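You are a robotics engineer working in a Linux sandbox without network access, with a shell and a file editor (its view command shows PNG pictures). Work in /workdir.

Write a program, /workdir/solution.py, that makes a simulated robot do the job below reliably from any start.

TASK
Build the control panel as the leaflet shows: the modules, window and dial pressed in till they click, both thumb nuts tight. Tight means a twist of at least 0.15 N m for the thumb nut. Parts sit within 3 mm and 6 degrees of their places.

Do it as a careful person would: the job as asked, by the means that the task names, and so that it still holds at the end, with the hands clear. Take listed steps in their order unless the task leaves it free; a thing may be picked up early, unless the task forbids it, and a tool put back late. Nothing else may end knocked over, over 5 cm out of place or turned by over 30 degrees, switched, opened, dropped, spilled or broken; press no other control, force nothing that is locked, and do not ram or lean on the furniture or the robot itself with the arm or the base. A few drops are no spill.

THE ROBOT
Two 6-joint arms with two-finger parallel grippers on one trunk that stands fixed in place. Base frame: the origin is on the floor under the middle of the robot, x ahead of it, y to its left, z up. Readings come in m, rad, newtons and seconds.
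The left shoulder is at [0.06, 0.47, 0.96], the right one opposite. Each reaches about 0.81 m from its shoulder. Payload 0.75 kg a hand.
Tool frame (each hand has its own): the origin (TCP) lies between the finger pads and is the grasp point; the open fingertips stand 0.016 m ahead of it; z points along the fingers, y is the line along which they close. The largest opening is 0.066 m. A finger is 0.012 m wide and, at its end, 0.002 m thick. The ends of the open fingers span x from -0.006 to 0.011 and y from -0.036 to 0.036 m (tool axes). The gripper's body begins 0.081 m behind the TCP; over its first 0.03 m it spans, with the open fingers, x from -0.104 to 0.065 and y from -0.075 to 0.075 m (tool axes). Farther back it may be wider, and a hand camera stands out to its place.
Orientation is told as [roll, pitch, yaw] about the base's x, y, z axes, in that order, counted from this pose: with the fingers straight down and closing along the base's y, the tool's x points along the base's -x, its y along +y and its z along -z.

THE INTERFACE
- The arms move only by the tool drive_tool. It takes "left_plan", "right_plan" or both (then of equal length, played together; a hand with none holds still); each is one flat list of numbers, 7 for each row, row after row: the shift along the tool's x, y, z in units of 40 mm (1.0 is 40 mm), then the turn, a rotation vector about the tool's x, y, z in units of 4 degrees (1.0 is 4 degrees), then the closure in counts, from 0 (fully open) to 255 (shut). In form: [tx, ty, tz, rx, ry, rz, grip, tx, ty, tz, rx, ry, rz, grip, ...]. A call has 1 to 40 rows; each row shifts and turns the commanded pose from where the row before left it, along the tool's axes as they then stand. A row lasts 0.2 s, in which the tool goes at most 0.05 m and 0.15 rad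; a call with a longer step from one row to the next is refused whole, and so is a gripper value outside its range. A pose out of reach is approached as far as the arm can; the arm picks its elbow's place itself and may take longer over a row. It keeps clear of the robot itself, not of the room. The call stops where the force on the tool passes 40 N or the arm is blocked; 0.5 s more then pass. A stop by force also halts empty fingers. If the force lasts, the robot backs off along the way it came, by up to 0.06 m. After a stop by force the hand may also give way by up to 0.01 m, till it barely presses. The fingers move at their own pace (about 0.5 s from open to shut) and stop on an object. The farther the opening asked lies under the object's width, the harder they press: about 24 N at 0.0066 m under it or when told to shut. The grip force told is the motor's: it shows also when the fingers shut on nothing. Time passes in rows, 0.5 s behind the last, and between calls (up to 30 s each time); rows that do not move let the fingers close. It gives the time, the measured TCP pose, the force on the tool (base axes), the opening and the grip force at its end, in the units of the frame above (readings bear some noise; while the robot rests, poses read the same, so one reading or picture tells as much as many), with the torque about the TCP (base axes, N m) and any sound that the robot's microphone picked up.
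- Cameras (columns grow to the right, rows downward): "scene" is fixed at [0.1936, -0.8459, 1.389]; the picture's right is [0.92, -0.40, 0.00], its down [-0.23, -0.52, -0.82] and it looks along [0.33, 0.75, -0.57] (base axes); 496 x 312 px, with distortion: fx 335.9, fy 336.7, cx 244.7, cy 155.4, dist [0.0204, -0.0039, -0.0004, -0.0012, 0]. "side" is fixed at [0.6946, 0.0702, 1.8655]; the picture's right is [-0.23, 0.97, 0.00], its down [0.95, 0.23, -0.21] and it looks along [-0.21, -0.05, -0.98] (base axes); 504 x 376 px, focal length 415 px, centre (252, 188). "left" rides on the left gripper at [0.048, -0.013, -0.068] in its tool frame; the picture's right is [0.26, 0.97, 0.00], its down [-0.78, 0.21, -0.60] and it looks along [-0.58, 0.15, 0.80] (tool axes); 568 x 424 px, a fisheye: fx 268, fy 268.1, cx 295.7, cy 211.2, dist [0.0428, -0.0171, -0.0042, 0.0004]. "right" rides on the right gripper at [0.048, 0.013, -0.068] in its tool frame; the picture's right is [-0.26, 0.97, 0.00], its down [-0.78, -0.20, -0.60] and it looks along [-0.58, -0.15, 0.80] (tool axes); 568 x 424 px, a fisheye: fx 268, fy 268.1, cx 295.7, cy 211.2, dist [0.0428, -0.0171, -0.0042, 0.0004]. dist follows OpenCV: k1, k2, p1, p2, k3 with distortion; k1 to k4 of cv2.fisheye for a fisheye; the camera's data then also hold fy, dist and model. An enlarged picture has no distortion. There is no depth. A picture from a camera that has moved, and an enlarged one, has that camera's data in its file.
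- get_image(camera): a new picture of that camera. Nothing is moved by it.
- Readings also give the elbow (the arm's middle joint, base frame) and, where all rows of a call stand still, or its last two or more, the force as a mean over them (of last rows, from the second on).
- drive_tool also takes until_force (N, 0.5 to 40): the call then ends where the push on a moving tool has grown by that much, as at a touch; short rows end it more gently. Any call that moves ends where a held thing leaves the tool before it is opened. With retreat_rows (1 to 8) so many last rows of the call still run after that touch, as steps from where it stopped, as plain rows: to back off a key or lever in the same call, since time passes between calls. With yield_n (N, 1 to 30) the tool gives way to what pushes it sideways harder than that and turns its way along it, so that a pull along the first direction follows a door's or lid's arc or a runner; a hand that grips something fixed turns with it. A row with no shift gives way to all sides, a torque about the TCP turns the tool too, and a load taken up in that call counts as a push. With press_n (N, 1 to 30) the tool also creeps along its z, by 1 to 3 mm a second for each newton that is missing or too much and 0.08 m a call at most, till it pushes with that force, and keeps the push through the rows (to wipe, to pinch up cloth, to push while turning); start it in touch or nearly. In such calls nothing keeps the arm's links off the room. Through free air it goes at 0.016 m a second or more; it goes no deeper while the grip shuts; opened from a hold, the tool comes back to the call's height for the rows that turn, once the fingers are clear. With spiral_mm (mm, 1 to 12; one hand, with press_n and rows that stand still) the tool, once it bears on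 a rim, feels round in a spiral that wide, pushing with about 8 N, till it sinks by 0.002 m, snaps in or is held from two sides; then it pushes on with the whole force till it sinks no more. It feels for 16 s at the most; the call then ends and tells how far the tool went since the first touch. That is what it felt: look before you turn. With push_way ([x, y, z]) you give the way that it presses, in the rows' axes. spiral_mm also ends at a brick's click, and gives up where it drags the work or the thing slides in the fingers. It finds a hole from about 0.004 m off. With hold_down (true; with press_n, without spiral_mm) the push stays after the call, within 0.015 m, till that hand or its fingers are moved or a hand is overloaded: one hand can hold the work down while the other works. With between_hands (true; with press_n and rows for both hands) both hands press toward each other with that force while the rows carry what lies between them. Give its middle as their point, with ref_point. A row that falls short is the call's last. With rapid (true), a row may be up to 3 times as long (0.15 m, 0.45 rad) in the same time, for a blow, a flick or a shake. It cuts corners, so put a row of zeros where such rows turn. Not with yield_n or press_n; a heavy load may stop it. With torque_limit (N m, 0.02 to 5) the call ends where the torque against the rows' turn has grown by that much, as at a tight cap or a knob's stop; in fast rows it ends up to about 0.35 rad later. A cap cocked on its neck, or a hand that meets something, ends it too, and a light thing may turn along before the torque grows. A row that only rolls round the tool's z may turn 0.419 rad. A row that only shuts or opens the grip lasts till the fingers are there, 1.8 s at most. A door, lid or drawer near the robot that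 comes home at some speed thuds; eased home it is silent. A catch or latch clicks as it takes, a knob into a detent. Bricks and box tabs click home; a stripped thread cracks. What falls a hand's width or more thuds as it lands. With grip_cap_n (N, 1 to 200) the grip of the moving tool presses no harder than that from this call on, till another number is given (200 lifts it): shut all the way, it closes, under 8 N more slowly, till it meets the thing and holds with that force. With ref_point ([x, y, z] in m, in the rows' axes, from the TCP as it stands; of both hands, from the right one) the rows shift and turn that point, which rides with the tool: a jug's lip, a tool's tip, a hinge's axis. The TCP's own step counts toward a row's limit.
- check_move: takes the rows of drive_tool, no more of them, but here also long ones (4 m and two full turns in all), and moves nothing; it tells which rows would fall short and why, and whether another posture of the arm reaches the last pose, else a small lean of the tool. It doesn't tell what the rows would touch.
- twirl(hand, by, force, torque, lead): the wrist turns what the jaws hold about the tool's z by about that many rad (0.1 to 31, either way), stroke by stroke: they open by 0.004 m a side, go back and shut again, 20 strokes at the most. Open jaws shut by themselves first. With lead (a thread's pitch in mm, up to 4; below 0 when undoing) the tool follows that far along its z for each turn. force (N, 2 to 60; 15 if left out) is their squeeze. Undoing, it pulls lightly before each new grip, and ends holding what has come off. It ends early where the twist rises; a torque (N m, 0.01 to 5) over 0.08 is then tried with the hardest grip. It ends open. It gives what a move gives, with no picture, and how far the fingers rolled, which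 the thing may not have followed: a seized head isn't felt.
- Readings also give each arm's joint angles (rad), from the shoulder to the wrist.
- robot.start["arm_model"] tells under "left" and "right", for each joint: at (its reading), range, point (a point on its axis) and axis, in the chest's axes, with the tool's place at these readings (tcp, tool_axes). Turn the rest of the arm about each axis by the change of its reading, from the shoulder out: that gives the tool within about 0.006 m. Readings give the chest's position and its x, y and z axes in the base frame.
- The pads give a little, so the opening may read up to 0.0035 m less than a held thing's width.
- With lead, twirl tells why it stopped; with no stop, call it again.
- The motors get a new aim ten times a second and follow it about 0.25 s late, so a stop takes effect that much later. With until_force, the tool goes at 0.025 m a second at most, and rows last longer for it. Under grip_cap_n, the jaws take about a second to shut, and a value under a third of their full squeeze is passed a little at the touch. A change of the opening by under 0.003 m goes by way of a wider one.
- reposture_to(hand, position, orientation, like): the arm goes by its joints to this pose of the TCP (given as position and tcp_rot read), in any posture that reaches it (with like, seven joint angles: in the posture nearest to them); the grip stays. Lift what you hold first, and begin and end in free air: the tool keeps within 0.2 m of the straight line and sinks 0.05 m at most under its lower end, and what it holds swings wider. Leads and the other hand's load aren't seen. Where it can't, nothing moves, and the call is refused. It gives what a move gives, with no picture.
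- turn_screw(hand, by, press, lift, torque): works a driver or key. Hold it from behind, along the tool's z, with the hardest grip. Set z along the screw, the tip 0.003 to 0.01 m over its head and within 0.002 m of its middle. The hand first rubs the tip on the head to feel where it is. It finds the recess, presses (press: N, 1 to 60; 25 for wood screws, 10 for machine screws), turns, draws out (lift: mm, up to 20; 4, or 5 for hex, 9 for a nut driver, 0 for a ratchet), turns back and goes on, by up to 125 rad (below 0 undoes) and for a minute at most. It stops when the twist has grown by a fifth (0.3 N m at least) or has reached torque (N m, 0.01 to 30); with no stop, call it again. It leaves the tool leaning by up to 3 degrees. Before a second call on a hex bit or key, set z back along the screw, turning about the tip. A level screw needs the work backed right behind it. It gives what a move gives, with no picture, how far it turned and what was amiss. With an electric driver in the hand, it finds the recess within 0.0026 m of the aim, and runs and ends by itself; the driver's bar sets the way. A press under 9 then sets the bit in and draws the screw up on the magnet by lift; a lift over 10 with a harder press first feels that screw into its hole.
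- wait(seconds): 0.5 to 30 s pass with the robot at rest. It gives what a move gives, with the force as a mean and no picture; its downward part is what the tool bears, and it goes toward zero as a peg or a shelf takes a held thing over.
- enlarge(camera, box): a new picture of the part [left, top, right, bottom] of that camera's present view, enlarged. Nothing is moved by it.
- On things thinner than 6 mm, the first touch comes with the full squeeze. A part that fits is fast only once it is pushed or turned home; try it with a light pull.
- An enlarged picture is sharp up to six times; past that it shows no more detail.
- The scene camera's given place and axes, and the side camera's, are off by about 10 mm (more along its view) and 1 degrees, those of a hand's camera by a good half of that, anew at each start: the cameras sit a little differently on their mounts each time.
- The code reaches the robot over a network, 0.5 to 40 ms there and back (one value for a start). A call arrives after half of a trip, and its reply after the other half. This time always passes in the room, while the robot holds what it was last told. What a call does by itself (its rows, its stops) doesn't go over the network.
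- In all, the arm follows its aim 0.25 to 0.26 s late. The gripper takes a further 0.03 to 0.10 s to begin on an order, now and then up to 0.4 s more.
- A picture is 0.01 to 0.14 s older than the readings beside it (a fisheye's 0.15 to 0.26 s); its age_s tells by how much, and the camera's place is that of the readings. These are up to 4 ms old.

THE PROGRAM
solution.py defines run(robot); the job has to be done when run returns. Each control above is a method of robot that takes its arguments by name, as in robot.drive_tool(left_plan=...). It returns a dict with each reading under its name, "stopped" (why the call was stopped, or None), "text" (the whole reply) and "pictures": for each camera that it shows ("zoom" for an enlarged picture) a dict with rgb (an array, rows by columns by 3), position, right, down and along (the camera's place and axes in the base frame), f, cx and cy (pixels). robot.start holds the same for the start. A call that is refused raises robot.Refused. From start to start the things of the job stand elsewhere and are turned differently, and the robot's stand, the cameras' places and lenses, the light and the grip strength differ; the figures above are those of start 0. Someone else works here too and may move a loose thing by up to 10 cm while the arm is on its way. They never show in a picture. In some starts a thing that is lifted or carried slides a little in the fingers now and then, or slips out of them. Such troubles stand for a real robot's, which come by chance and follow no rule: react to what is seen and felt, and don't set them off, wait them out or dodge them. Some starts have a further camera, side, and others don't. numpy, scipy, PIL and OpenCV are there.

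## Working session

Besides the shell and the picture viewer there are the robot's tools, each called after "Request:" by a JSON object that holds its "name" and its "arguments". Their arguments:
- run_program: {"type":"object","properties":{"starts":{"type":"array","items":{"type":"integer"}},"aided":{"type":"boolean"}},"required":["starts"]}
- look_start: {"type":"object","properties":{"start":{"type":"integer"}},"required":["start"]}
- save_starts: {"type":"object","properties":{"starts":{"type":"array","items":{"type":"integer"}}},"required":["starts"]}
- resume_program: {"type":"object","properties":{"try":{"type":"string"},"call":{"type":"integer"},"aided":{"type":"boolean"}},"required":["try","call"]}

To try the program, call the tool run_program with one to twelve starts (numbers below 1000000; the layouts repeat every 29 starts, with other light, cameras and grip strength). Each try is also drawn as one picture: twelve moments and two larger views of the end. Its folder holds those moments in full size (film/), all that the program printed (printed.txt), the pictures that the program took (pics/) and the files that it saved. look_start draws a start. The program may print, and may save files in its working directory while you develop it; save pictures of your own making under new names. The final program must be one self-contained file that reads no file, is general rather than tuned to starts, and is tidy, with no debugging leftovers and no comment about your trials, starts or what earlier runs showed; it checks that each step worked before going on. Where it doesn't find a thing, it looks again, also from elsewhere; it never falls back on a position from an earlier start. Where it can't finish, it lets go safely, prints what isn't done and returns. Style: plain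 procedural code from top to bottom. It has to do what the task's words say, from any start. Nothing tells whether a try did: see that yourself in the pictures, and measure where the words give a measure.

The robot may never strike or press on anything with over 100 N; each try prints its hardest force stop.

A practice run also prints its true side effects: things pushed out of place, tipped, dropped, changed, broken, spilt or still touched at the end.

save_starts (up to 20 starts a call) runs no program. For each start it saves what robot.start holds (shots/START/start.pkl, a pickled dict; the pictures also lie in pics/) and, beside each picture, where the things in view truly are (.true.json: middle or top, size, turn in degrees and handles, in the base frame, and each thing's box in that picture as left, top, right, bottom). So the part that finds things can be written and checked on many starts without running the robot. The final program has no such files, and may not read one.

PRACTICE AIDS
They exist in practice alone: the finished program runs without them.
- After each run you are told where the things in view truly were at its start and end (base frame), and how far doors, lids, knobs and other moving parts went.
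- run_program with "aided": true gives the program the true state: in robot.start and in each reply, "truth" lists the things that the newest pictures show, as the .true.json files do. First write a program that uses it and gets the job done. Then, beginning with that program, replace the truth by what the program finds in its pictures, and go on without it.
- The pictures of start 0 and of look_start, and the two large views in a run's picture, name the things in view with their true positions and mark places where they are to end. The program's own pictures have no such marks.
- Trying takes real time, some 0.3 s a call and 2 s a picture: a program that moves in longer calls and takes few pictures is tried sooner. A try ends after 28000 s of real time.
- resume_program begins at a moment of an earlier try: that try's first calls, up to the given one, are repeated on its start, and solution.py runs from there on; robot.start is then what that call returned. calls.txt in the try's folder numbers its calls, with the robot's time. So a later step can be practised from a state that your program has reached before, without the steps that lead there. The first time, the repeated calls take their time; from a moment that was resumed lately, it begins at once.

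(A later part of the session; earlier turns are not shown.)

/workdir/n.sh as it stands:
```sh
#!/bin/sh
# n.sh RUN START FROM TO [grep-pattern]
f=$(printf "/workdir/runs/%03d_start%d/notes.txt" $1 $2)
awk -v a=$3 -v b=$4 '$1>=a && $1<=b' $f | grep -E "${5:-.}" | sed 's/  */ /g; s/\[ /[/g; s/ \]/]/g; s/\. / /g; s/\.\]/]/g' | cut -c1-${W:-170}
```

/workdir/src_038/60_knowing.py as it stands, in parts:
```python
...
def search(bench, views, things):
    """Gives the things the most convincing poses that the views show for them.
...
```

Request:
{"name": "run_program", "arguments": {"starts": [177,185,198,200,202,206,214,227,229,231,174,175]}}

```text
start 177: the program ran to its end; ended at 1677 s after 1093 calls; force stops 0; side effects: none; picture: runs/039_start177/film.png
truly, at the start (base frame, m): panel housing middle [0.527, 0.202, 0.771], turned -90.0 degrees; circuit board middle [0.392, 0.206, 0.767], turned -90.0 degrees; grey push button middle [0.313, 0.589, 0.764], turned -159.0 degrees; grey push button middle [0.306, 0.548, 0.764], turned -28.0 degrees; grey push button middle [0.31, 0.372, 0.764], turned 176.0 degrees; grey push button middle [0.55, 0.624, 0.764], turned -59.0 degrees; green push button middle [0.606, 0.376, 0.764], turned -121.0 degrees; red push button middle [0.334, 0.509, 0.764], turned -179.0 degrees; light ring middle [0.575, 0.539, 0.754], turned -87.0 degrees; fascia middle [0.494, -0.046, 0.764], turned 0.0 degrees; display module middle [0.429, 0.621, 0.758], turned 82.0 degrees; selector switch middle [0.398, 0.525, 0.767], turned 101.0 degrees; relay middle [0.617, 0.201, 0.757], turned 49.0 degrees; relay middle [0.545, 0.435, 0.757], turned -136.0 degrees; coding plug middle [0.454, 0.402, 0.757],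 turned 165.0 degrees; buzzer middle [0.311, 0.416, 0.756], turned 149.0 degrees
truly, at the end (base frame, m): panel housing middle [0.507, 0.232, 0.771], turned -99.0 degrees; circuit board middle [0.507, 0.232, 0.766], turned -99.0 degrees; grey push button middle [0.474, 0.176, 0.774], turned 89.0 degrees; grey push button middle [0.482, 0.232, 0.774], turned -137.0 degrees; grey push button middle [0.486, 0.259, 0.774], turned -140.0 degrees; grey push button middle [0.478, 0.203, 0.774], turned -156.0 degrees; green push button middle [0.469, 0.143, 0.774], turned 100.0 degrees; red push button middle [0.514, 0.13, 0.774], turned 66.0 degrees; light ring middle [0.52, 0.315, 0.776], turned -125.0 degrees; fascia middle [0.508, 0.232, 0.775], turned -99.0 degrees; display module middle [0.522, 0.197, 0.768], turned -98.0 degrees; selector switch middle [0.52, 0.316, 0.777], turned 81.0 degrees; relay middle [0.499, 0.356, 0.767], turned 81.0 degrees; relay middle [0.552, 0.348, 0.767], turned -99.0 degrees; coding plug middle [0.461, 0.113, 0.767], turned 81.0 degrees; buzzer middle [0.487, 0.289, 0.766], turned -166.0 degrees
The control panel is built.

start 185: the program ran to its end; ended at 1984 s after 1256 calls; force stops 0; side effects: none; picture: runs/039_start185/film.png
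truly, at the start (base frame, m): panel housing middle [0.536, -0.01, 0.771], turned -93.0 degrees; circuit board middle [0.401, 0.002, 0.767], turned -93.0 degrees; grey push button middle [0.639, 0.19, 0.764], turned -85.0 degrees; grey push button middle [0.631, 0.305, 0.764], turned 93.0 degrees; grey push button middle [0.473, 0.425, 0.764], turned -47.0 degrees; grey push button middle [0.63, 0.069, 0.764], turned 100.0 degrees; green push button middle [0.546, 0.165, 0.764], turned -30.0 degrees; red push button middle [0.34, 0.282, 0.764], turned 142.0 degrees; light ring middle [0.656, 0.356, 0.754], turned -49.0 degrees; fascia middle [0.489, -0.256, 0.764], turned -3.0 degrees; display module middle [0.554, 0.449, 0.756], turned -48.0 degrees; selector switch middle [0.417, 0.306, 0.767], turned 2.0 degrees; relay middle [0.585, 0.371, 0.757], turned -14.0 degrees; relay middle [0.33, 0.114, 0.757], turned 67.0 degrees; coding plug middle [0.514, 0.326, 0.757], turned 126.0 degrees; buzzer middle [0.385, 0.429, 0.756], turned 136.0 degrees
truly, at the end (base frame, m): panel housing middle [0.509, -0.019, 0.771], turned -88.0 degrees; circuit board middle [0.509, -0.019, 0.766], turned -88.0 degrees; grey push button middle [0.486, -0.08, 0.774], turned -108.0 degrees; grey push button middle [0.484, -0.024, 0.774], turned 12.0 degrees; grey push button middle [0.485, -0.051, 0.774], turned -147.0 degrees; grey push button middle [0.483, 0.004, 0.774], turned 32.0 degrees; green push button middle [0.488, -0.113, 0.774], turned -90.0 degrees; red push button middle [0.535, -0.118, 0.774], turned 83.0 degrees; light ring middle [0.505, 0.067, 0.776], turned -62.0 degrees; fascia middle [0.509, -0.018, 0.775], turned -88.0 degrees; display module middle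 [0.53, -0.05, 0.768], turned -88.0 degrees; selector switch middle [0.505, 0.066, 0.777], turned 2.0 degrees; relay middle [0.477, 0.102, 0.767], turned -88.0 degrees; relay middle [0.531, 0.104, 0.767], turned -88.0 degrees; coding plug middle [0.486, -0.144, 0.767], turned 93.0 degrees; buzzer middle [0.478, 0.034, 0.766], turned -77.0 degrees
Stopped: a fitted part has come loose and won't click again. Not done: dial, window.

start 198: the program ran to its end; ended at 2159 s after 1398 calls; force stops 0; side effects: none; picture: runs/039_start198/film.png
truly, at the start (base frame, m): panel housing middle [0.557, -0.035, 0.771], turned -90.0 degrees; circuit board middle [0.422, -0.03, 0.767], turned -90.0 degrees; grey push button middle [0.352, 0.256, 0.764], turned 125.0 degrees; grey push button middle [0.696, 0.233, 0.764], turned 46.0 degrees; grey push button middle [0.567, 0.41, 0.764], turned -133.0 degrees; grey push button middle [0.348, 0.003, 0.764], turned 109.0 degrees; green push button middle [0.642, 0.195, 0.764], turned 139.0 degrees; red push button middle [0.484, 0.472, 0.755], turned 51.0 degrees; light ring middle [0.635, 0.306, 0.754], turned -91.0 degrees; fascia middle [0.522, -0.283, 0.764], turned 0.0 degrees; display module middle [0.439, 0.217, 0.758], turned 77.0 degrees; selector switch middle [0.495, 0.234, 0.767], turned -10.0 degrees; relay middle [0.385, 0.354, 0.757], turned 55.0 degrees; relay middle [0.639, 0.06, 0.757], turned 31.0 degrees; coding plug middle [0.342, 0.066, 0.757], turned 127.0 degrees; buzzer middle [0.495, 0.414, 0.756], turned 37.0 degrees
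truly, at the end (base frame, m): panel housing middle [0.517, -0.172, 0.771], turned -89.0 degrees; circuit board middle [0.517, -0.173, 0.766], turned -89.0 degrees; grey push button middle [0.492, -0.177, 0.774], turned 124.0 degrees; grey push button middle [0.492, -0.205, 0.774], turned 44.0 degrees; grey push button middle [0.493, -0.233, 0.774], turned -148.0 degrees; grey push button middle [0.491, -0.15, 0.774], turned 103.0 degrees; green push button middle [0.493, -0.268, 0.774], turned 124.0 degrees; red push button middle [0.54, -0.273, 0.774], turned 23.0 degrees; light ring middle [0.515, -0.088, 0.776], turned -65.0 degrees; fascia middle [0.516, -0.173, 0.775], turned -89.0 degrees; display module middle [0.537, -0.205, 0.768], turned -89.0 degrees; selector switch middle [0.515, -0.088, 0.777], turned -179.0 degrees; relay middle [0.488, -0.051, 0.767], turned 90.0 degrees; relay middle [0.542, -0.05, 0.767], turned 90.0 degrees; coding plug middle [0.49, -0.297, 0.767], turned 91.0 degrees; buzzer middle [0.487, -0.119, 0.766], turned 80.0 degrees
The control panel is built.

start 200: the program ran to its end; ended at 1908 s after 1223 calls; force stops 0; side effects: none; picture: runs/039_start200/film.png
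truly, at the start (base frame, m): panel housing middle [0.482, -0.069, 0.771], turned -91.0 degrees; circuit board middle [0.347, -0.061, 0.767], turned -91.0 degrees; grey push button middle [0.278, 0.273, 0.764], turned 124.0 degrees; grey push button middle [0.474, 0.222, 0.764], turned 146.0 degrees; grey push button middle [0.456, 0.38, 0.764], turned -148.0 degrees; grey push button middle [0.508, 0.206, 0.764], turned 44.0 degrees; green push button middle [0.285, 0.322, 0.764], turned -10.0 degrees; red push button middle [0.276, 0.156, 0.764], turned 124.0 degrees; light ring middle [0.363, 0.348, 0.754], turned 90.0 degrees; fascia middle [0.541, -0.467, 0.758], turned 86.0 degrees; display module middle [0.539, 0.332, 0.758], turned -93.0 degrees; selector switch middle [0.269, 0.03, 0.767], turned 91.0 degrees; relay middle [0.429, 0.122, 0.757], turned -90.0 degrees; relay middle [0.391, 0.132, 0.757], turned 33.0 degrees; coding plug middle [0.349, 0.285, 0.757], turned -154.0 degrees; buzzer middle [0.585, 0.239, 0.756], turned 146.0 degrees
truly, at the end (base frame, m): panel housing middle [0.466, -0.056, 0.771], turned -87.0 degrees; circuit board middle [0.466, -0.056, 0.766], turned -87.0 degrees; grey push button middle [0.443, -0.089, 0.774], turned 34.0 degrees; grey push button middle [0.441, -0.061, 0.774], turned 56.0 degrees; grey push button middle [0.444, -0.117, 0.774], turned 121.0 degrees; grey push button middle [0.44, -0.034, 0.774], turned -13.0 degrees; green push button middle [0.446, -0.151, 0.774], turned -71.0 degrees; red push button middle [0.493, -0.155, 0.774], turned 75.0 degrees; light ring middle [0.462, 0.029, 0.776], turned 5.0 degrees; fascia middle [0.467, -0.057, 0.775], turned -87.0 degrees; display module middle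 [0.487, -0.087, 0.768], turned -87.0 degrees; selector switch middle [0.462, 0.029, 0.777], turned 2.0 degrees; relay middle [0.487, 0.067, 0.767], turned -88.0 degrees; relay middle [0.433, 0.064, 0.767], turned 92.0 degrees; coding plug middle [0.444, -0.181, 0.767], turned 93.0 degrees; buzzer middle [0.434, -0.004, 0.766], turned 88.0 degrees
The control panel is built.

start 202: the program ran to its end; ended at 2247 s after 1450 calls; force stops 0; side effects: none; picture: runs/039_start202/film.png
truly, at the start (base frame, m): panel housing middle [0.564, 0.178, 0.771], turned -89.0 degrees; circuit board middle [0.429, 0.181, 0.767], turned -89.0 degrees; grey push button middle [0.636, 0.394, 0.764], turned 13.0 degrees; grey push button middle [0.636, 0.547, 0.764], turned -19.0 degrees; grey push button middle [0.628, 0.444, 0.764], turned -99.0 degrees; grey push button middle [0.622, 0.476, 0.764], turned 44.0 degrees; green push button middle [0.497, 0.406, 0.764], turned -126.0 degrees; red push button middle [0.64, 0.301, 0.764], turned 58.0 degrees; light ring middle [0.441, 0.373, 0.754], turned -57.0 degrees; fascia middle [0.533, -0.07, 0.764], turned 1.0 degrees; display module middle [0.406, 0.613, 0.758], turned 39.0 degrees; selector switch middle [0.565, 0.6, 0.767], turned 139.0 degrees; relay middle [0.525, 0.466, 0.757], turned -115.0 degrees; relay middle [0.645, 0.26, 0.757], turned -107.0 degrees; coding plug middle [0.38, 0.406, 0.757], turned -22.0 degrees; buzzer middle [0.522, 0.617, 0.756], turned -10.0 degrees
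truly, at the end (base frame, m): panel housing middle [0.547, 0.126, 0.771], turned -97.0 degrees; circuit board middle [0.547, 0.126, 0.766], turned -97.0 degrees; grey push button middle [0.525, 0.152, 0.774], turned -84.0 degrees; grey push button middle [0.515, 0.069, 0.774], turned -143.0 degrees; grey push button middle [0.521, 0.124, 0.774], turned 100.0 degrees; grey push button middle [0.518, 0.096, 0.774], turned -60.0 degrees; green push button middle [0.511, 0.035, 0.774], turned 165.0 degrees; red push button middle [0.557, 0.024, 0.774], turned -17.0 degrees; light ring middle [0.61, 0.25, 0.799], turned -104.0 degrees; fascia middle [0.547, 0.126, 0.775], turned -97.0 degrees; display module middle [0.563, 0.092, 0.768], turned -97.0 degrees; selector switch middle [0.611, 0.25, 0.8], turned 97.0 degrees; relay middle [0.534, 0.25, 0.767], turned -97.0 degrees; relay middle [0.588, 0.244, 0.767], turned -97.0 degrees; coding plug middle [0.505, 0.006, 0.767], turned 83.0 degrees; display window middle [0.455, -0.359, 0.745], turned -163.0 degrees
Stopped: the dial isn't found. Not done: dial, window.

start 206: the program did not end by itself; ended at 111 s after 76 calls; force stops 0; side effects: none; picture: runs/039_start206/film.png
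truly, at the start (base frame, m): panel housing middle [0.527, 0.202, 0.771], turned -90.0 degrees; circuit board middle [0.392, 0.206, 0.767], turned -90.0 degrees; grey push button middle [0.313, 0.589, 0.764], turned -159.0 degrees; grey push button middle [0.306, 0.548, 0.764], turned -28.0 degrees; grey push button middle [0.31, 0.372, 0.764], turned 176.0 degrees; grey push button middle [0.55, 0.624, 0.764], turned -59.0 degrees; green push button middle [0.606, 0.376, 0.764], turned -121.0 degrees; red push button middle [0.334, 0.509, 0.764], turned -179.0 degrees; light ring middle [0.575, 0.539, 0.754], turned -87.0 degrees; fascia middle [0.494, -0.046, 0.764], turned 0.0 degrees; display module middle [0.429, 0.621, 0.758], turned 82.0 degrees; selector switch middle [0.398, 0.525, 0.767], turned 101.0 degrees; relay middle [0.617, 0.201, 0.757], turned 49.0 degrees; relay middle [0.545, 0.435, 0.757], turned -136.0 degrees; coding plug middle [0.454, 0.402, 0.757], turned 165.0 degrees; buzzer middle [0.311, 0.416, 0.756], turned 149.0 degrees
truly, at the end (base frame, m): panel housing middle [0.527, 0.202, 0.771], turned -90.0 degrees; circuit board middle [0.392, 0.206, 0.767], turned -90.0 degrees; grey push button middle [0.313, 0.589, 0.764], turned -159.0 degrees; grey push button middle [0.306, 0.548, 0.764], turned -28.0 degrees; grey push button middle [0.31, 0.372, 0.764], turned 176.0 degrees; grey push button middle [0.55, 0.624, 0.764], turned -59.0 degrees; green push button middle [0.606, 0.376, 0.764], turned -121.0 degrees; red push button middle [0.334, 0.509, 0.764], turned -179.0 degrees; light ring middle [0.575, 0.539, 0.754], turned -87.0 degrees; fascia middle [0.494, -0.046, 0.764], turned 0.0 degrees; display module middle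 [0.429, 0.621, 0.758], turned 82.0 degrees; selector switch middle [0.398, 0.525, 0.767], turned 101.0 degrees; relay middle [0.617, 0.201, 0.757], turned 49.0 degrees; relay middle [0.545, 0.435, 0.757], turned -136.0 degrees; coding plug middle [0.454, 0.402, 0.757], turned 165.0 degrees; buzzer middle [0.311, 0.416, 0.756], turned 149.0 degrees

start 214: the program ran to its end; ended at 1795 s after 1408 calls; force stops 0; side effects: none; picture: runs/039_start214/film.png
truly, at the start (base frame, m): panel housing middle [0.536, -0.01, 0.771], turned -93.0 degrees; circuit board middle [0.401, 0.002, 0.767], turned -93.0 degrees; grey push button middle [0.639, 0.19, 0.764], turned -85.0 degrees; grey push button middle [0.631, 0.305, 0.764], turned 93.0 degrees; grey push button middle [0.473, 0.425, 0.764], turned -47.0 degrees; grey push button middle [0.63, 0.068, 0.764], turned 100.0 degrees; green push button middle [0.546, 0.165, 0.764], turned -30.0 degrees; red push button middle [0.34, 0.282, 0.764], turned 142.0 degrees; light ring middle [0.656, 0.355, 0.754], turned -49.0 degrees; fascia middle [0.489, -0.256, 0.764], turned -3.0 degrees; display module middle [0.554, 0.449, 0.756], turned -48.0 degrees; selector switch middle [0.417, 0.306, 0.767], turned 2.0 degrees; relay middle [0.585, 0.371, 0.757], turned -14.0 degrees; relay middle [0.33, 0.114, 0.757], turned 67.0 degrees; coding plug middle [0.515, 0.325, 0.757], turned 126.0 degrees; buzzer middle [0.386, 0.429, 0.756], turned 136.0 degrees
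truly, at the end (base frame, m): panel housing middle [0.501, -0.023, 0.771], turned -94.0 degrees; circuit board middle [0.501, -0.022, 0.766], turned -94.0 degrees; grey push button middle [0.476, -0.024, 0.774], turned -173.0 degrees; grey push button middle [0.474, -0.053, 0.774], turned 0.0 degrees; grey push button middle [0.472, -0.08, 0.774], turned -131.0 degrees; grey push button middle [0.478, 0.004, 0.774], turned 37.0 degrees; green push button middle [0.47, -0.114, 0.774], turned -60.0 degrees; red push button middle [0.516, -0.124, 0.774], turned 85.0 degrees; light ring middle [0.507, 0.063, 0.776], turned -76.0 degrees; fascia middle [0.502, -0.023, 0.775], turned -94.0 degrees; display module middle [0.519, -0.056, 0.768], turned -94.0 degrees; selector switch middle [0.506, 0.062, 0.777], turned -4.0 degrees; relay middle [0.482, 0.101, 0.767], turned -95.0 degrees; relay middle [0.536, 0.097, 0.767], turned 86.0 degrees; coding plug middle [0.465, -0.144, 0.767], turned 87.0 degrees; buzzer middle [0.475, 0.033, 0.766], turned 178.0 degrees
The control panel is built.

start 227: the program ran to its end; ended at 2018 s after 1326 calls; force stops 0; side effects: none; picture: runs/039_start227/film.png
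truly, at the start (base frame, m): panel housing middle [0.557, -0.035, 0.771], turned -90.0 degrees; circuit board middle [0.422, -0.03, 0.767], turned -90.0 degrees; grey push button middle [0.352, 0.256, 0.764], turned 125.0 degrees; grey push button middle [0.696, 0.233, 0.764], turned 46.0 degrees; grey push button middle [0.567, 0.41, 0.764], turned -133.0 degrees; grey push button middle [0.348, 0.003, 0.764], turned 109.0 degrees; green push button middle [0.642, 0.195, 0.764], turned 139.0 degrees; red push button middle [0.484, 0.472, 0.755], turned 51.0 degrees; light ring middle [0.635, 0.306, 0.754], turned -91.0 degrees; fascia middle [0.522, -0.283, 0.764], turned 0.0 degrees; display module middle [0.439, 0.217, 0.758], turned 77.0 degrees; selector switch middle [0.495, 0.234, 0.767], turned -10.0 degrees; relay middle [0.385, 0.354, 0.757], turned 55.0 degrees; relay middle [0.639, 0.06, 0.757], turned 31.0 degrees; coding plug middle [0.342, 0.066, 0.757], turned 127.0 degrees; buzzer middle [0.495, 0.414, 0.756], turned 37.0 degrees
truly, at the end (base frame, m): panel housing middle [0.516, -0.182, 0.771], turned -91.0 degrees; circuit board middle [0.516, -0.181, 0.766], turned -91.0 degrees; grey push button middle [0.491, -0.184, 0.774], turned 99.0 degrees; grey push button middle [0.491, -0.213, 0.774], turned 32.0 degrees; grey push button middle [0.49, -0.24, 0.774], turned 148.0 degrees; grey push button middle [0.491, -0.157, 0.774], turned 140.0 degrees; green push button middle [0.49, -0.275, 0.774], turned 147.0 degrees; red push button middle [0.536, -0.281, 0.774], turned 80.0 degrees; light ring middle [0.518, -0.096, 0.776], turned -63.0 degrees; fascia middle [0.516, -0.181, 0.775], turned -91.0 degrees; display module middle [0.536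, -0.214, 0.768], turned -91.0 degrees; selector switch middle [0.518, -0.096, 0.777], turned -1.0 degrees; relay middle [0.491, -0.059, 0.767], turned 89.0 degrees; relay middle [0.545, -0.06, 0.767], turned 89.0 degrees; coding plug middle [0.486, -0.305, 0.767], turned 88.0 degrees; buzzer middle [0.488, -0.127, 0.766], turned 109.0 degrees
The control panel is built.

start 229: the program ran to its end; ended at 2070 s after 1319 calls; force stops 0; side effects: none; picture: runs/039_start229/film.png
truly, at the start (base frame, m): panel housing middle [0.482, -0.069, 0.771], turned -91.0 degrees; circuit board middle [0.347, -0.061, 0.767], turned -91.0 degrees; grey push button middle [0.278, 0.273, 0.764], turned 124.0 degrees; grey push button middle [0.474, 0.222, 0.764], turned 146.0 degrees; grey push button middle [0.456, 0.38, 0.764], turned -148.0 degrees; grey push button middle [0.508, 0.206, 0.764], turned 44.0 degrees; green push button middle [0.285, 0.322, 0.764], turned -10.0 degrees; red push button middle [0.276, 0.156, 0.764], turned 124.0 degrees; light ring middle [0.363, 0.348, 0.754], turned 90.0 degrees; fascia middle [0.541, -0.467, 0.758], turned 86.0 degrees; display module middle [0.539, 0.332, 0.758], turned -93.0 degrees; selector switch middle [0.269, 0.03, 0.767], turned 91.0 degrees; relay middle [0.429, 0.122, 0.757], turned -90.0 degrees; relay middle [0.391, 0.132, 0.757], turned 33.0 degrees; coding plug middle [0.349, 0.285, 0.757], turned -154.0 degrees; buzzer middle [0.585, 0.239, 0.756], turned 146.0 degrees
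truly, at the end (base frame, m): panel housing middle [0.469, -0.041, 0.771], turned -91.0 degrees; circuit board middle [0.469, -0.041, 0.766], turned -91.0 degrees; grey push button middle [0.443, -0.073, 0.774], turned 36.0 degrees; grey push button middle [0.444, -0.045, 0.774], turned 12.0 degrees; grey push button middle [0.443, -0.101, 0.774], turned 100.0 degrees; grey push button middle [0.444, -0.017, 0.774], turned -80.0 degrees; green push button middle [0.442, -0.135, 0.774], turned -80.0 degrees; red push button middle [0.49, -0.142, 0.774], turned 76.0 degrees; light ring middle [0.47, 0.044, 0.776], turned -9.0 degrees; fascia middle [0.469, -0.042, 0.775], turned -91.0 degrees; display module middle [0.488, -0.073, 0.768], turned -91.0 degrees; selector switch middle [0.47, 0.044, 0.777], turned -1.0 degrees; relay middle [0.498, 0.08, 0.767], turned -91.0 degrees; relay middle [0.444, 0.081, 0.767], turned 89.0 degrees; coding plug middle [0.439, -0.165, 0.767], turned 89.0 degrees; buzzer middle [0.441, 0.013, 0.766], turned 56.0 degrees
The control panel is built.

start 231: the program ran to its end; ended at 1461 s after 1126 calls; force stops 0; side effects: none; picture: runs/039_start231/film.png
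truly, at the start (base frame, m): panel housing middle [0.564, 0.178, 0.771], turned -89.0 degrees; circuit board middle [0.429, 0.181, 0.767], turned -89.0 degrees; grey push button middle [0.636, 0.394, 0.764], turned 13.0 degrees; grey push button middle [0.636, 0.547, 0.764], turned -19.0 degrees; grey push button middle [0.628, 0.444, 0.764], turned -99.0 degrees; grey push button middle [0.622, 0.476, 0.764], turned 44.0 degrees; green push button middle [0.497, 0.406, 0.764], turned -126.0 degrees; red push button middle [0.64, 0.301, 0.764], turned 58.0 degrees; light ring middle [0.441, 0.373, 0.754], turned -57.0 degrees; fascia middle [0.533, -0.07, 0.764], turned 1.0 degrees; display module middle [0.406, 0.613, 0.758], turned 39.0 degrees; selector switch middle [0.565, 0.6, 0.767], turned 139.0 degrees; relay middle [0.525, 0.466, 0.757], turned -115.0 degrees; relay middle [0.645, 0.26, 0.757], turned -107.0 degrees; coding plug middle [0.38, 0.406, 0.757], turned -22.0 degrees; buzzer middle [0.522, 0.617, 0.756], turned -10.0 degrees
truly, at the end (base frame, m): panel housing middle [0.518, 0.06, 0.771], turned -99.0 degrees; circuit board middle [0.518, 0.06, 0.766], turned -99.0 degrees; grey push button middle [0.497, 0.087, 0.774], turned -84.0 degrees; grey push button middle [0.484, 0.005, 0.774], turned -130.0 degrees; grey push button middle [0.493, 0.06, 0.774], turned 137.0 degrees; grey push button middle [0.488, 0.032, 0.774], turned -46.0 degrees; green push button middle [0.479, -0.029, 0.774], turned 139.0 degrees; red push button middle [0.524, -0.043, 0.774], turned -31.0 degrees; light ring middle [0.532, 0.144, 0.776], turned -113.0 degrees; fascia middle [0.519, 0.059, 0.775], turned -99.0 degrees; display module middle [0.533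, 0.025, 0.768], turned -99.0 degrees; selector switch middle [0.531, 0.144, 0.777], turned 81.0 degrees; relay middle [0.51, 0.185, 0.767], turned -99.0 degrees; relay middle [0.564, 0.176, 0.767], turned -100.0 degrees; coding plug middle [0.471, -0.058, 0.767], turned 82.0 degrees; buzzer middle [0.498, 0.118, 0.766], turned -83.0 degrees
The control panel is built.

start 174: the program ran to its end; ended at 1939 s after 1552 calls; force stops 0; side effects: none; picture: runs/039_start174/film.png
truly, at the start (base frame, m): panel housing middle [0.563, -0.036, 0.771], turned -90.0 degrees; circuit board middle [0.428, -0.032, 0.767], turned -90.0 degrees; grey push button middle [0.626, 0.171, 0.764], turned -28.0 degrees; grey push button middle [0.544, 0.382, 0.764], turned 131.0 degrees; grey push button middle [0.455, 0.277, 0.764], turned 24.0 degrees; grey push button middle [0.357, -0.049, 0.764], turned 39.0 degrees; green push button middle [0.662, 0.247, 0.764], turned -108.0 degrees; red push button middle [0.516, 0.326, 0.764], turned -27.0 degrees; light ring middle [0.506, 0.437, 0.745], turned -107.0 degrees; fascia middle [0.529, -0.285, 0.764], turned 0.0 degrees; display module middle [0.373, 0.17, 0.758], turned -44.0 degrees; selector switch middle [0.515, 0.201, 0.767], turned -139.0 degrees; relay middle [0.59, 0.33, 0.757], turned -56.0 degrees; relay middle [0.645, 0.345, 0.757], turned 70.0 degrees; coding plug middle [0.553, 0.435, 0.749], turned -11.0 degrees; buzzer middle [0.41, 0.406, 0.756], turned 9.0 degrees
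truly, at the end (base frame, m): panel housing middle [0.522, -0.191, 0.771], turned -88.0 degrees; circuit board middle [0.522, -0.19, 0.766], turned -88.0 degrees; grey push button middle [0.497, -0.195, 0.774], turned -156.0 degrees; grey push button middle [0.499, -0.251, 0.774], turned 150.0 degrees; grey push button middle [0.498, -0.224, 0.774], turned -93.0 degrees; grey push button middle [0.496, -0.167, 0.774], turned -57.0 degrees; green push button middle [0.5, -0.285, 0.774], turned 167.0 degrees; red push button middle [0.547, -0.29, 0.774], turned -123.0 degrees; light ring middle [0.52, -0.106, 0.776], turned -34.0 degrees; fascia middle [0.523, -0.191, 0.775], turned -88.0 degrees; display module middle [0.543, -0.222, 0.768], turned -89.0 degrees; selector switch middle [0.52, -0.106, 0.777], turned -179.0 degrees; relay middle [0.546, -0.068, 0.767], turned -88.0 degrees; relay middle [0.492, -0.069, 0.767], turned 91.0 degrees; coding plug middle [0.497, -0.315, 0.767], turned -89.0 degrees; buzzer middle [0.491, -0.137, 0.766], turned 136.0 degrees
The control panel is built.

start 175: the program ran to its end; ended at 1832 s after 1417 calls; force stops 0; side effects: none; picture: runs/039_start175/film.png
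truly, at the start (base frame, m): panel housing middle [0.584, -0.002, 0.771], turned 89.0 degrees; circuit board middle [0.422, -0.03, 0.767], turned -90.0 degrees; grey push button middle [0.61, 0.194, 0.764], turned 119.0 degrees; grey push button middle [0.369, 0.274, 0.764], turned -46.0 degrees; grey push button middle [0.417, 0.253, 0.764], turned 50.0 degrees; grey push button middle [0.674, 0.267, 0.764], turned -35.0 degrees; green push button middle [0.667, 0.33, 0.764], turned -112.0 degrees; red push button middle [0.339, 0.113, 0.764], turned -12.0 degrees; light ring middle [0.618, 0.306, 0.754], turned -3.0 degrees; fascia middle [0.595, -0.362, 0.755], turned -90.0 degrees; display module middle [0.588, 0.398, 0.758], turned 93.0 degrees; selector switch middle [0.474, 0.469, 0.758], turned -33.0 degrees; relay middle [0.497, 0.1, 0.757], turned -96.0 degrees; relay middle [0.398, 0.404, 0.757], turned -155.0 degrees; coding plug middle [0.487, 0.141, 0.757], turned 66.0 degrees; buzzer middle [0.475, 0.403, 0.756], turned -10.0 degrees
truly, at the end (base frame, m): panel housing middle [0.525, -0.002, 0.771], turned 89.0 degrees; circuit board middle [0.525, -0.002, 0.766], turned 89.0 degrees; grey push button middle [0.549, -0.026, 0.774], turned 125.0 degrees; grey push button middle [0.552, 0.058, 0.774], turned 55.0 degrees; grey push button middle [0.55, 0.03, 0.774], turned 103.0 degrees; grey push button middle [0.551, 0.001, 0.774], turned -70.0 degrees; green push button middle [0.553, 0.092, 0.774], turned -86.0 degrees; red push button middle [0.505, 0.098, 0.774], turned -23.0 degrees; light ring middle [0.524, -0.087, 0.776], turned -91.0 degrees; fascia middle [0.526, -0.002, 0.775], turned 89.0 degrees; display module middle [0.506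, 0.03, 0.768], turned 88.0 degrees; selector switch middle [0.523, -0.087, 0.777], turned -1.0 degrees; relay middle [0.495, -0.123, 0.767], turned 89.0 degrees; relay middle [0.549, -0.125, 0.767], turned 90.0 degrees; coding plug middle [0.556, 0.121, 0.767], turned 89.0 degrees; buzzer middle [0.553, -0.057, 0.766], turned -92.0 degrees
The control panel is built.
```

```bash
cd /workdir; ls -la runs/039_start206 | head -20; cat runs/039_start206/printed.txt | tail; tail -5 runs/039_start206/notes.txt | cut -c1-200; tail -3 runs/039_start206/calls.txt | cut -c1-200
```

```text
total 1604
drwxr-xr-x   4 agent agent    4096 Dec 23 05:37 .
drwxr-xr-x 186 agent agent    4096 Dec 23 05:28 ..
-rw-r--r--   1 agent agent    1529 Jan  1  1970 calls.txt
drwxr-xr-x   2 agent agent    4096 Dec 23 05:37 film
-rw-r--r--   1 agent agent 1346086 Jan  1  1970 film.png
-rw-r--r--   1 agent agent  139003 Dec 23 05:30 log.pkl
-rw-r--r--   1 agent agent     143 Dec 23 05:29 notes.txt
drwxr-xr-x   2 agent agent    4096 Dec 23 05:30 pics
-rw-r--r--   1 agent agent       0 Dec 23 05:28 printed.txt
-rw-r--r--   1 agent agent  123769 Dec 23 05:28 solution.py
21  fingers [9.2 9.7 9.6 9.6 9.8 9.3 9.9]
21 good views 7
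25 board 0.92
39  fingers [9.8 9.7 9.9 9.7 9.7 9.7 8. ]
39 good views 7
74 109.2 s reposture_to
75 111.3 s drive_tool
76 111.3 s enlarge
```

```bash
cd /workdir; for s in 185 202; do echo == $s; grep -n "STEP 17 dial 0" runs/039_start$s/notes.txt; awk '/STEP 17 dial 0/{f=1} f' runs/039_start$s/notes.txt | grep -v -E "  approach|  press| mark|panel [0-9]|search" | cut -c1-150 | head -48; done
```

```text
== 185
768:1161 STEP 17 dial 0 call 1161 t=1831 cpu=154
1161 STEP 17 dial 0 call 1161 t=1831 cpu=154
1164  examine dial right 0.83 [ 1. -0.1 1.6] tilt 1.31 foot 0.04
1164  plan right 3.49 lean 1.31 width 46.00 stretch 272.99
1167  hover 0.88 [-0. -0.2 0.1 0. 0.6 -0.1]
1170  gap 45.20 46.00
1172  hold 0.82 [-0.5 0. -1.2 -0.3 0.2 -0.2]
1172  seat cost 1000.00 detour 3.32
1175  hold 0.90 [ 0.1 0. -0. -0.1 0. 0.4]
1177  set down [-0.2 0.3 0.7 0.1 -0.2 -0.1]
1180 STEP 17 dial 1 call 1180 t=1865 cpu=156
1183  examine dial right 0.83 [ 0.1 -0.2 -0.1] tilt 0.22 foot 0.46
1183  plan left 0.57 lean 10.22 width 46.00 stretch 568.92
1187  hover 0.82 [-0.3 -0.1 -0.3 0.3 -0.5 0.4]
1189  gap 44.30 46.00
1191  hold 0.90 [ 0.3 0.1 -0.7 -0.1 0.7 0.1]
1191  seat cost 0.32 detour 3.20
1194  hold 0.83 [ 0. -0.1 -0.1 0.1 -0.1 0.2]
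1200 STEP 17 dial 2 call 1200 t=1902 cpu=157
1203  examine dial left 0.62 [-0.2 -1.1 0.4] tilt 6.46 foot 33.12
1206  examine dial left 0.68 [-0.1 -1.8 0.9] tilt 0.17 foot 36.01
1207  seated? [ 0.1 -1.2 1.7] [0.1 0.1 3.4]
1207  tap dial 0.16
1210  hover 0.60 [ 1.6 1.1 -0.9 1.5 -7. 1.6]
1222    TEXT heard: snap, pop
1224  tap dial 0.22
1227  hover 0.63 [-0.6 -0.5 0. -1.4 7. -1.3]
1255 GIVE UP Traceback (most recent call last):
  File "solution.py", line 2378, in run
    fit_part(bench, steps)
    ~~~~~~~~^^^^^^^^^^^^^^
  File "solution.py", line 2350, in fit_part
    raise LookupError("a fitted part has come loose and won't click again")
LookupError: a fitted part has come loose and won't click again

== 202
795:1124 STEP 17 dial 0 call 1124 t=1681 cpu=136
1124 STEP 17 dial 0 call 1124 t=1681 cpu=136
1127  examine dial right 0.88 [0.7 0.4 1.2] tilt 0.67 foot 2.13
1127  plan right 4.93 lean 10.66 width 46.00 stretch 481.89
1130  hover 0.80 [-0.3 0.2 -0.4 -0.2 -0.2 -0.2]
1132  gap 44.10 46.00
1134  hold 0.91 [-0.7 0.1 -0.6 -0.4 1.1 0.2]
1134  seat cost 1000.00 detour 4.69
1137  hold 0.92 [0.1 0. 0. 0.2 0. 1.2]
1139  set down [ 2.3 0.9 1.3 0.1 0.1 -0.2]
1142 STEP 17 dial 1 call 1142 t=1715 cpu=138
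1145  examine dial right 0.86 [-0.4 -0.6 -1.5] tilt 1.02 foot 0.67
1145  plan left 1.70 lean 19.45 width 46.00 stretch 506.43
1149  hover 0.76 [ 1.6 -0.2 -0.9 -1.4 0.2 -0.4]
1158  gap 44.30 46.00
1160  hold 0.82 [-1. -0.1 -2.5 0.5 0.2 0.4]
1160  seat cost 1.01 detour 4.81
1163  hold 0.85 [ 0.1 -0. 0.1 -0.2 0. -0.5]
1191    TEXT heard: pop
1196 STEP 17 dial 2 call 1196 t=1787 cpu=140
1199  examine dial left 0.62 [-0.7 0.8 0.7] tilt 7.10 foot 33.47
1202  examine dial left 0.71 [-0.2 -0.6 1.4] tilt 1.10 foot 36.48
1202  plan left 1.72 lean 20.70 width 46.00 stretch 557.13
1205  hover 0.71 [ 0.1 1.1 -0. 0.2 0.5 0.2]
1207    TEXT heard: snap
1207  gap 44.60 46.00
1209  hold 0.76 [-0.1 -0. -0.7 -0. -0.2 -0.2]
1211  astray [-14.2 6.8 -37.7 1.8 4.4 0.1]
1214  hold 0.83 [ 1.1 -0.1 -0.6 0.1 4.8 -0.1]
1216  set down [ 25.9 -10.9 57. -3. -7.2 -0.1]
1222  examine dial left 0.76 [ 23.1 -6.8 -54.5] tilt 0.82 foot 3.00
1222  plan left 1.67 lean 20.57 width 46.00 stretch 539.12
1225  hover 0.23 [ 2. -9.9 12.4 -5.4 -0.7 68.4]
1225 TROUBLE the dial isn't where it was
1225 STEP 17 dial 3 call 1225 t=1839 cpu=148
1228  examine dial left 0.21 [-8.1 6. -5.3] tilt 5.21 foot -4.00
1231  examine dial left 0.28 [ 9.2 11.1 12.7] tilt 43.76 foot 3.00
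1234  examine dial left 0.37 [ 4.7 -17.1 10. ] tilt 30.79 foot 3.00
1237  examine dial left 0.44 [ 6.9 15. 7.3] tilt 21.35 foot 3.00
1246  examine dial left 0.57 [ 2.4 -1.4 2.8] tilt 2.70 foot 0.97
1249  examine dial left 0.54 [4.4 3.6 2.9] tilt 2.94 foot 0.91
1252  examine dial left 0.60 [ 0.9 -9.2 4. ] tilt 0.46 foot 3.00
1255  examine dial left 0.64 [12.4 -4.4 12.9] tilt 97.70 foot -1.75
1308  examine dial left 0.57 [-3.7 4.8 -2. ] tilt 4.81 foot 1.26
1311  examine dial left 0.54 [-1.2 9.9 -2.8] tilt 3.00 foot 1.14
1314  examine dial left 0.60 [-4.3 -2.9 -2. ] tilt 0.46 foot 3.00
1317  examine dial left 0.64 [7.6 1.7 6.2] tilt 97.95 foot -2.42
1359  astray [ -0.4 -68.5 1.4 -0.1 0.1 0.1]
1364  astray [ 5.3 -45.7 -1.5 0.1 -0.1 -0.1]
```

```bash
cd /workdir; cat /sys/fs/cgroup/memory.events /sys/fs/cgroup/memory.max /sys/fs/cgroup/memory.peak 2>&1 | tr '\n' ' '; free -m | head -2; dmesg 2>/dev/null | grep -i -E "oom|killed" | tail -3 | cut -c1-250; grep -m3 -E "^[0-9]+ arm" runs/039_start177/notes.txt | cut -c1-30;  W=130 ./n.sh 39 185 1194 1256 'press|TEXT|approach|hover'; echo; W=130 ./n.sh 39 202 1163 1196 'approach|TEXT|panel'
```

```text
cat: /sys/fs/cgroup/memory.events: No such file or directory cat: /sys/fs/cgroup/memory.max: No such file or directory cat: /sys/fs/cgroup/memory.peak: No such file or directory                total        used        free      shared  buff/cache   available
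Mem:            3984         424        2869          13         970        3560
76 arm [ 0.5 0.2 -0.3 0.9 -2.8
76 arm [ 0.9 0.2 0.2 -4.3 -0.2
1196 approach [0.2 0.5 -0.7] 0.16 [-6 -9 -5 1 1 -2]
1210 hover 0.60 [1.6 1.1 -0.9 1.5 -7 1.6]
1211 approach [0.7 -1.2 1.3] -0.12 [6 -11 -7 -4 -3 4]
1213 approach [-0.9 0.3 -0.8] -0.11 [6 -11 -9 -3 -2 -4]
1215 press [2.5 -2.2 7.4] [4 -17 7 -3 -11 5]
1216 press [2.7 -2.5 7.2] [4 -17 9 -3 -10 7]
1217 press [2.6 -2.4 6.8] [4 -17 10 -3 -12 7]
1218 press [1.2 -1.1 3] [4 -18 3 -3 -9 5]
1219 press [0.5 -1.1 1.8] [4 -17 0 -5 -6 5]
1220 press [0.4 -1.1 1.5] [4 -17 2 -6 -8 8]
1221 press [0.5 -1.3 1.3] [4 -17 4 -5 -7 7]
1222 TEXT heard: snap, pop
1222 press [0.7 -1.2 -0] [4 -18 3 -5 -4 7]
1227 hover 0.63 [-0.6 -0.5 0 -1.4 7 -1.3]
1228 approach [1.2 -0.9 -0] 0.07 [-5 -16 -28 3 8 -2]
1229 approach [-0.3 -0.3 -3.1] 0.07 [-5 -15 -21 3 -0 -1]
1230 approach [-2.6 1.7 -4.2] -0.06 [-5 -14 -9 4 2 -2]
1231 approach [-0.1 0.5 -1.6] 0.12 [-5 -16 -1 4 -3 -1]
1233 press [1.5 -1.5 6.8] [-4 -44 3 1 -7 -5]
1234 press [1.7 -1.5 7] [-4 -48 15 1 -15 -6]
1235 press [2.1 -1.8 7.1] [-4 -54 28 1 -22 -7]
1236 press [1.1 -0.7 3.7] [-4 -48 9 1 -11 -6]
1237 press [1.2 -0.6 3.7] [-4 -49 13 1 -13 -6]
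1238 press [1.4 -0.7 3.3] [-3 -54 25 1 -20 -7]
1239 press [1.2 -0.4 2] [-3 -54 23 1 -18 -7]
1240 press [0.7 -0 0.7] [-3 -52 16 1 -14 -6]
1241 press [0.3 0.5 0.8] [-3 -48 12 1 -14 -6]
1242 press [0.2 0.7 0.5] [-3 -49 16 1 -16 -6]
1243 press [0.1 0.9 0.5] [-3 -43 6 2 -9 -6]
1244 press [0.2 0.9 0.4] [-3 -43 9 3 -9 -6]
1245 press [0.3 0.9 0.5] [-3 -44 13 1 -11 -6]
1246 press [0.5 0.8 0.5] [-3 -45 18 2 -13 -7]
1247 press [0.3 1.1 0.4] [-2 -39 8 0 -6 -7]
1248 press [0.3 1.2 0.4] [-2 -38 9 1 -6 -6]
1249 press [-0.1 1.9 0.3] [-2 -31 1 0 0 -5]
1250 press [-0.2 2 0.2] [-3 -32 10 2 -4 -5]
1251 press [-0.6 2.2 0.2] [-2 -27 6 -1 1 -4]
1252 press [-1.1 2.4 0.1] [-2 -25 7 -2 1 -4]
1253 press [-1.4 2.6 0.1] [-2 -22 8 -2 3 -4]

1164 panel 0.97 [0.1 0.2 1.6 -0.1 -0.3 0.4]
1165 approach [0.3 -0.7 0.3] -0.09 [6 -12 -2 -7 -7 6]
1166 approach [0.9 -1.2 2.8] -0.13 [6 -15 -3 -4 -11 4]
1168 approach [0.5 -0.9 2.1] -0.22 [4 -16 -5 2 -5 -1]
1170 approach [0.6 0.6 3.1] 0.24 [-1 -21 1 -1 -10 2]
1172 approach [0 -2.2 3] -0.19 [-3 -12 -9 -1 -0 2]
1174 approach [2.2 -0.4 2.7] -0.16 [3 -17 4 0 -8 -7]
1176 approach [2.2 -1.3 2.7] 0.05 [-7 -12 -10 -1 -6 -5]
1178 approach [-0.3 1.4 2.6] 0.23 [-5 -15 -9 -3 3 1]
1180 approach [1.8 -1.9 2] -0.05 [-5 -13 -11 -1 -1 3]
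1182 approach [1 -0.7 3.8] 0.08 [-5 -11 -12 1 11 -4]
1184 approach [0.2 -1.7 3.6] 0.15 [-3 -12 -10 2 10 -1]
1186 approach [1.8 -1.9 2.7] -0.12 [7 -16 -3 -4 -6 7]
1188 approach [1.4 -0.4 3.8] -0.10 [4 -14 -13 -1 7 -1]
1190 approach [0.8 -1 4.6] -0.01 [-4 -12 -12 1 17 -6]
1191 TEXT heard: pop
```

```bash
cd /workdir; cat > dev/dial.py <<'E'
import glob,re,sys
for run in sys.argv[1:]:
  for d in sorted(glob.glob('/workdir/runs/%03d_*'%int(run))):
    t=open(d+'/notes.txt').read(); m=re.search(r'STEP \d+ dial 0',t)
    if not m: continue
    L=t[m.start():].split('DONE dial')[0].split('\n'); o=[]; ap=[]; pr=[]; last=''
    def flush():
        global ap,pr
        if pr: o.append('P%d%s'%(len(pr),''.join(pr[-2:])))
        elif ap and last=='panel': o.append('A%d%s zmax%.1f'%(len(ap),ap[-1],max(float(a[1:-1].split()[2]) for a in ap)))
        ap=[];pr=[]
    for l in L:
        w=l.split()
        if len(w)<2: continue
        v=lambda k=0:'['+' '.join('%g'%float(x) for x in re.findall(r'\[(.*?)\]',l)[k].split())+']'
        if w[1]=='approach': ap.append(v())
        elif w[1]=='press': pr.append(v())
        elif w[1]!='mark':
            flush(); last=w[1] if w[1]!='TEXT' else last
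            if 'heard' in l: o.append('<%s@%s>'%(l.split('heard: ')[1][:12],w[0]) if 'pop' in l else 's')
            if w[1]=='seated?': o.append('yaw'+v(1).split()[-1][:-1])
    flush(); print(d[-3:].lstrip('t'),' '.join(o)[:260])
E
python3 dev/dial.py 35 38 39
```

```text
121 A2[0.4 -0.3 0.9] zmax0.9 yaw0.6 P14[-1.2 -0.6 0.2][-1.2 -0.7 0.1] s P1[-1.3 -0.4 -0.6]
122 A1[-0.4 0.4 -0.8] zmax-0.8 yaw1.5 P3[1.1 -0.3 2.5][0.7 0 1.2] s P1[0.9 0.3 -1.1]
123 A2[0.1 -0.2 0.9] zmax1.4 yaw0.7 P3[0.5 -0.5 2.9][-0 0 2] s P1[-0.3 0.2 -0.4]
124 A2[-0.2 0.7 1] zmax1.0 yaw0.4 P6[-1.4 0.6 -0.2][-1.4 0.7 -0.3] s P1[-1.5 0.8 -1.2]
125 A1[-0 -0.3 0.1] zmax0.1 yaw0.6 P2[-0 0.2 -0.1][0.6 -0.2 -0.6] s P1[0.2 0.2 -1.4]
128 A2[-0.5 -0.2 -0.4] zmax-0.4 yaw2.6 P5[-1.1 0.5 -0.2][-1.1 0.6 -0.2] s P1[-1.2 0.5 -1.2]
131 A2[0.5 0.2 0.7] zmax0.7 yaw0.4 P10[0.4 -0.3 0.1][0.5 -0.3 -0.1] s P1[0.6 -0.3 -1]
134 A7[-0.2 0.1 0.7] zmax2.7 yaw0.5 P5[1.8 0.7 -0.5][1.9 0.6 -0.5] s P1[1.9 0.9 -1.2]
135 A5[-0.5 -0.1 -0.4] zmax3.7 yaw1.6 P8[0.2 0.5 0.2][0.2 0.6 0.1] s P1[0.1 0.6 -0.5]
138 A8[0 0.1 0.8] zmax2.8 yaw0 P7[0.3 1 1.9][0.2 0.8 0.9] s P1[-0.5 0.5 -1.2]
139 A1[0.1 -0 -0.3] zmax-0.3 yaw0.1 P5[0.7 0.1 -0.2][0.7 0.2 -0.1] s P1[0.3 0.6 -1.1]
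143 A1[0.2 0.1 -0.4] zmax-0.4 yaw1.8 P4[-0.2 0.3 1.6][-0.1 0.2 1.6] s P1[-0.3 -0 0.6]
145 A4[0.1 0.4 1.2] zmax3.1 yaw1.6 P8[-0.3 1.2 2.3][-0 1.6 2.2] s P1[-0.8 0.9 -0.7]
146 A8[-0.3 0.2 1.3] zmax3.7 yaw0.1 P5[0.5 0.7 2][0.2 -0.1 0.1] s P1[0.2 -0.5 -1.6]
147 A1[-0.1 -0.3 0.4] zmax0.4 yaw0.1 P5[0.5 1.1 1.8][0.7 1.2 1.8] s P1[0.3 0.9 -1.2]
149 A1[-0.2 0.4 -0.3] zmax-0.3 yaw0.4 P4[-0.1 0.7 1.7][-0.4 0.6 0.1] s P1[-0.7 0.2 -1.1]
155 A2[0.3 -0.3 0.6] zmax0.6 yaw1.2 P6[0.9 0.1 1.3][0.7 -0.1 -0.1] s P1[0.8 -0 -0.9]
158 A5[-0.2 -0.1 0.5] zmax1.7 yaw0.4 P8[-0.3 0.2 -0.4][-0.3 0.3 -0.4] s P1[-0.2 0.3 -1.1]
159 A8[-0.2 0.9 -0.9] zmax3.0 yaw0.5 <pop@1477> A2[0.2 -0.1 0.6] zmax0.6 P8[1.9 0.7 2][1 1.3 0.3] s P1[0.9 1.8 -0.3] A6[-0.3 0.9 -0.8] zmax2.9 yaw0.1 P7[0.2 -0.4 -0.4][0.3 -0.6 -0.4] s P1[-0 -0.2 -1.2]
161 A1[-0.4 0.1 -0.9] zmax-0.9 yaw0.3 P6[-0.6 0.1 0.6][-0.4 -0.3 0.2] s P1[-0.3 0 -0.3]
162 A5[0.4 0.4 1.1] zmax2.0 yaw2.1 P6[1.3 1.3 1.1][1.3 1.3 -0.3] s P1[1 1 -1.1]
165 A4[0.2 -0.3 0.3] zmax4.0 yaw0 P8[1 0 -0.1][1.2 -0.1 -0.1] s P1[0.9 -0.3 -1.2]
166 A5[-0.4 -0.7 -1] zmax3.9 yaw1.4 <pop@1284> A1[-0.2 -0.5 -1.1] zmax-1.1 s <pop@1306> P3[1.2 -0.1 2][1.2 0 1.9] s P1[1.3 -0.1 -0.4] A4[-0.4 -0.7 0] zmax1.5 yaw0.6 P4[0.7 -0.1 -0.1][1 -0.4 -0.2] s P1[1 0.2 -0.8]
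170 A1[-0.2 0.5 0.4] zmax0.4 yaw1.6 P5[0.1 0.2 0.9][0.1 0.3 0.8] s P1[0.3 0.5 -0.8]
174 A2[0.3 -0.6 1.3] zmax1.3 yaw0.1 P8[0.6 0.3 -0.2][0.8 0.4 -0.3] s P1[0.5 -0 -1.3]
175 A5[0.2 0.2 0] zmax3.0 yaw4.1 P13[-1 0.7 -0.6][-1 0.7 -0.5] s P1[-0.8 0.3 -1.6]
177 A1[-0.1 -0.1 -0.6] zmax-0.6 yaw0.2 P8[1.7 0.8 1][1.5 0.9 0.1] s P1[0.7 1.2 -1]
185 A1[0.2 0.5 -0.7] zmax-0.7 yaw3.4 P7[0.4 -1.1 1.5][0.5 -1.3 1.3] <snap, pop@1222> P1[0.7 -1.2 -0] P21[-1.1 2.4 0.1][-1.4 2.6 0.1]
198 A3[0 0.5 4.4] zmax4.4 <pop@1256> A1[-0.6 -0.4 -0.8] zmax-0.8 P7[1.6 2.3 1.9][1.1 2.2 0.8] s P1[1.1 2.2 -0.3] A1[0.3 0.1 -0.1] zmax-0.1 yaw0.8 P7[0.2 0.6 0.1][0.3 0.7 -0] s P1[0 0.3 -1.3]
200 A3[-0.6 -0.4 -0.2] zmax2.3 yaw0.7 P5[0.1 -0.6 0.7][0.2 -0.7 0.6] s P1[0.4 -0.4 -0.3]
202 A14[0.8 -1 4.6] zmax4.6 <pop@1191> s
214 A2[-0.2 -0.6 1.3] zmax2.9 yaw0 P4[0.8 -0.7 1.1][1 -0.8 0.8] s P1[1.1 -0.5 -0.5]
227 A4[-0.4 -0.1 -0.1] zmax2.9 yaw0 P6[0.2 1.5 2.3][-0.1 1.3 0.7] s P1[-0.7 0.9 -0.7]
229 A1[0 0.2 -1] zmax-1.0 yaw1.7 P4[0.3 -0.2 1.6][0.1 0.5 0.2] s P1[0.2 0.2 -0.9]
231 A4[-0 -0.3 0] zmax3.5 yaw3 P5[0.6 -1.1 0.7][0.5 -1 0.5] s P1[0.2 -1.2 -1.5]
```

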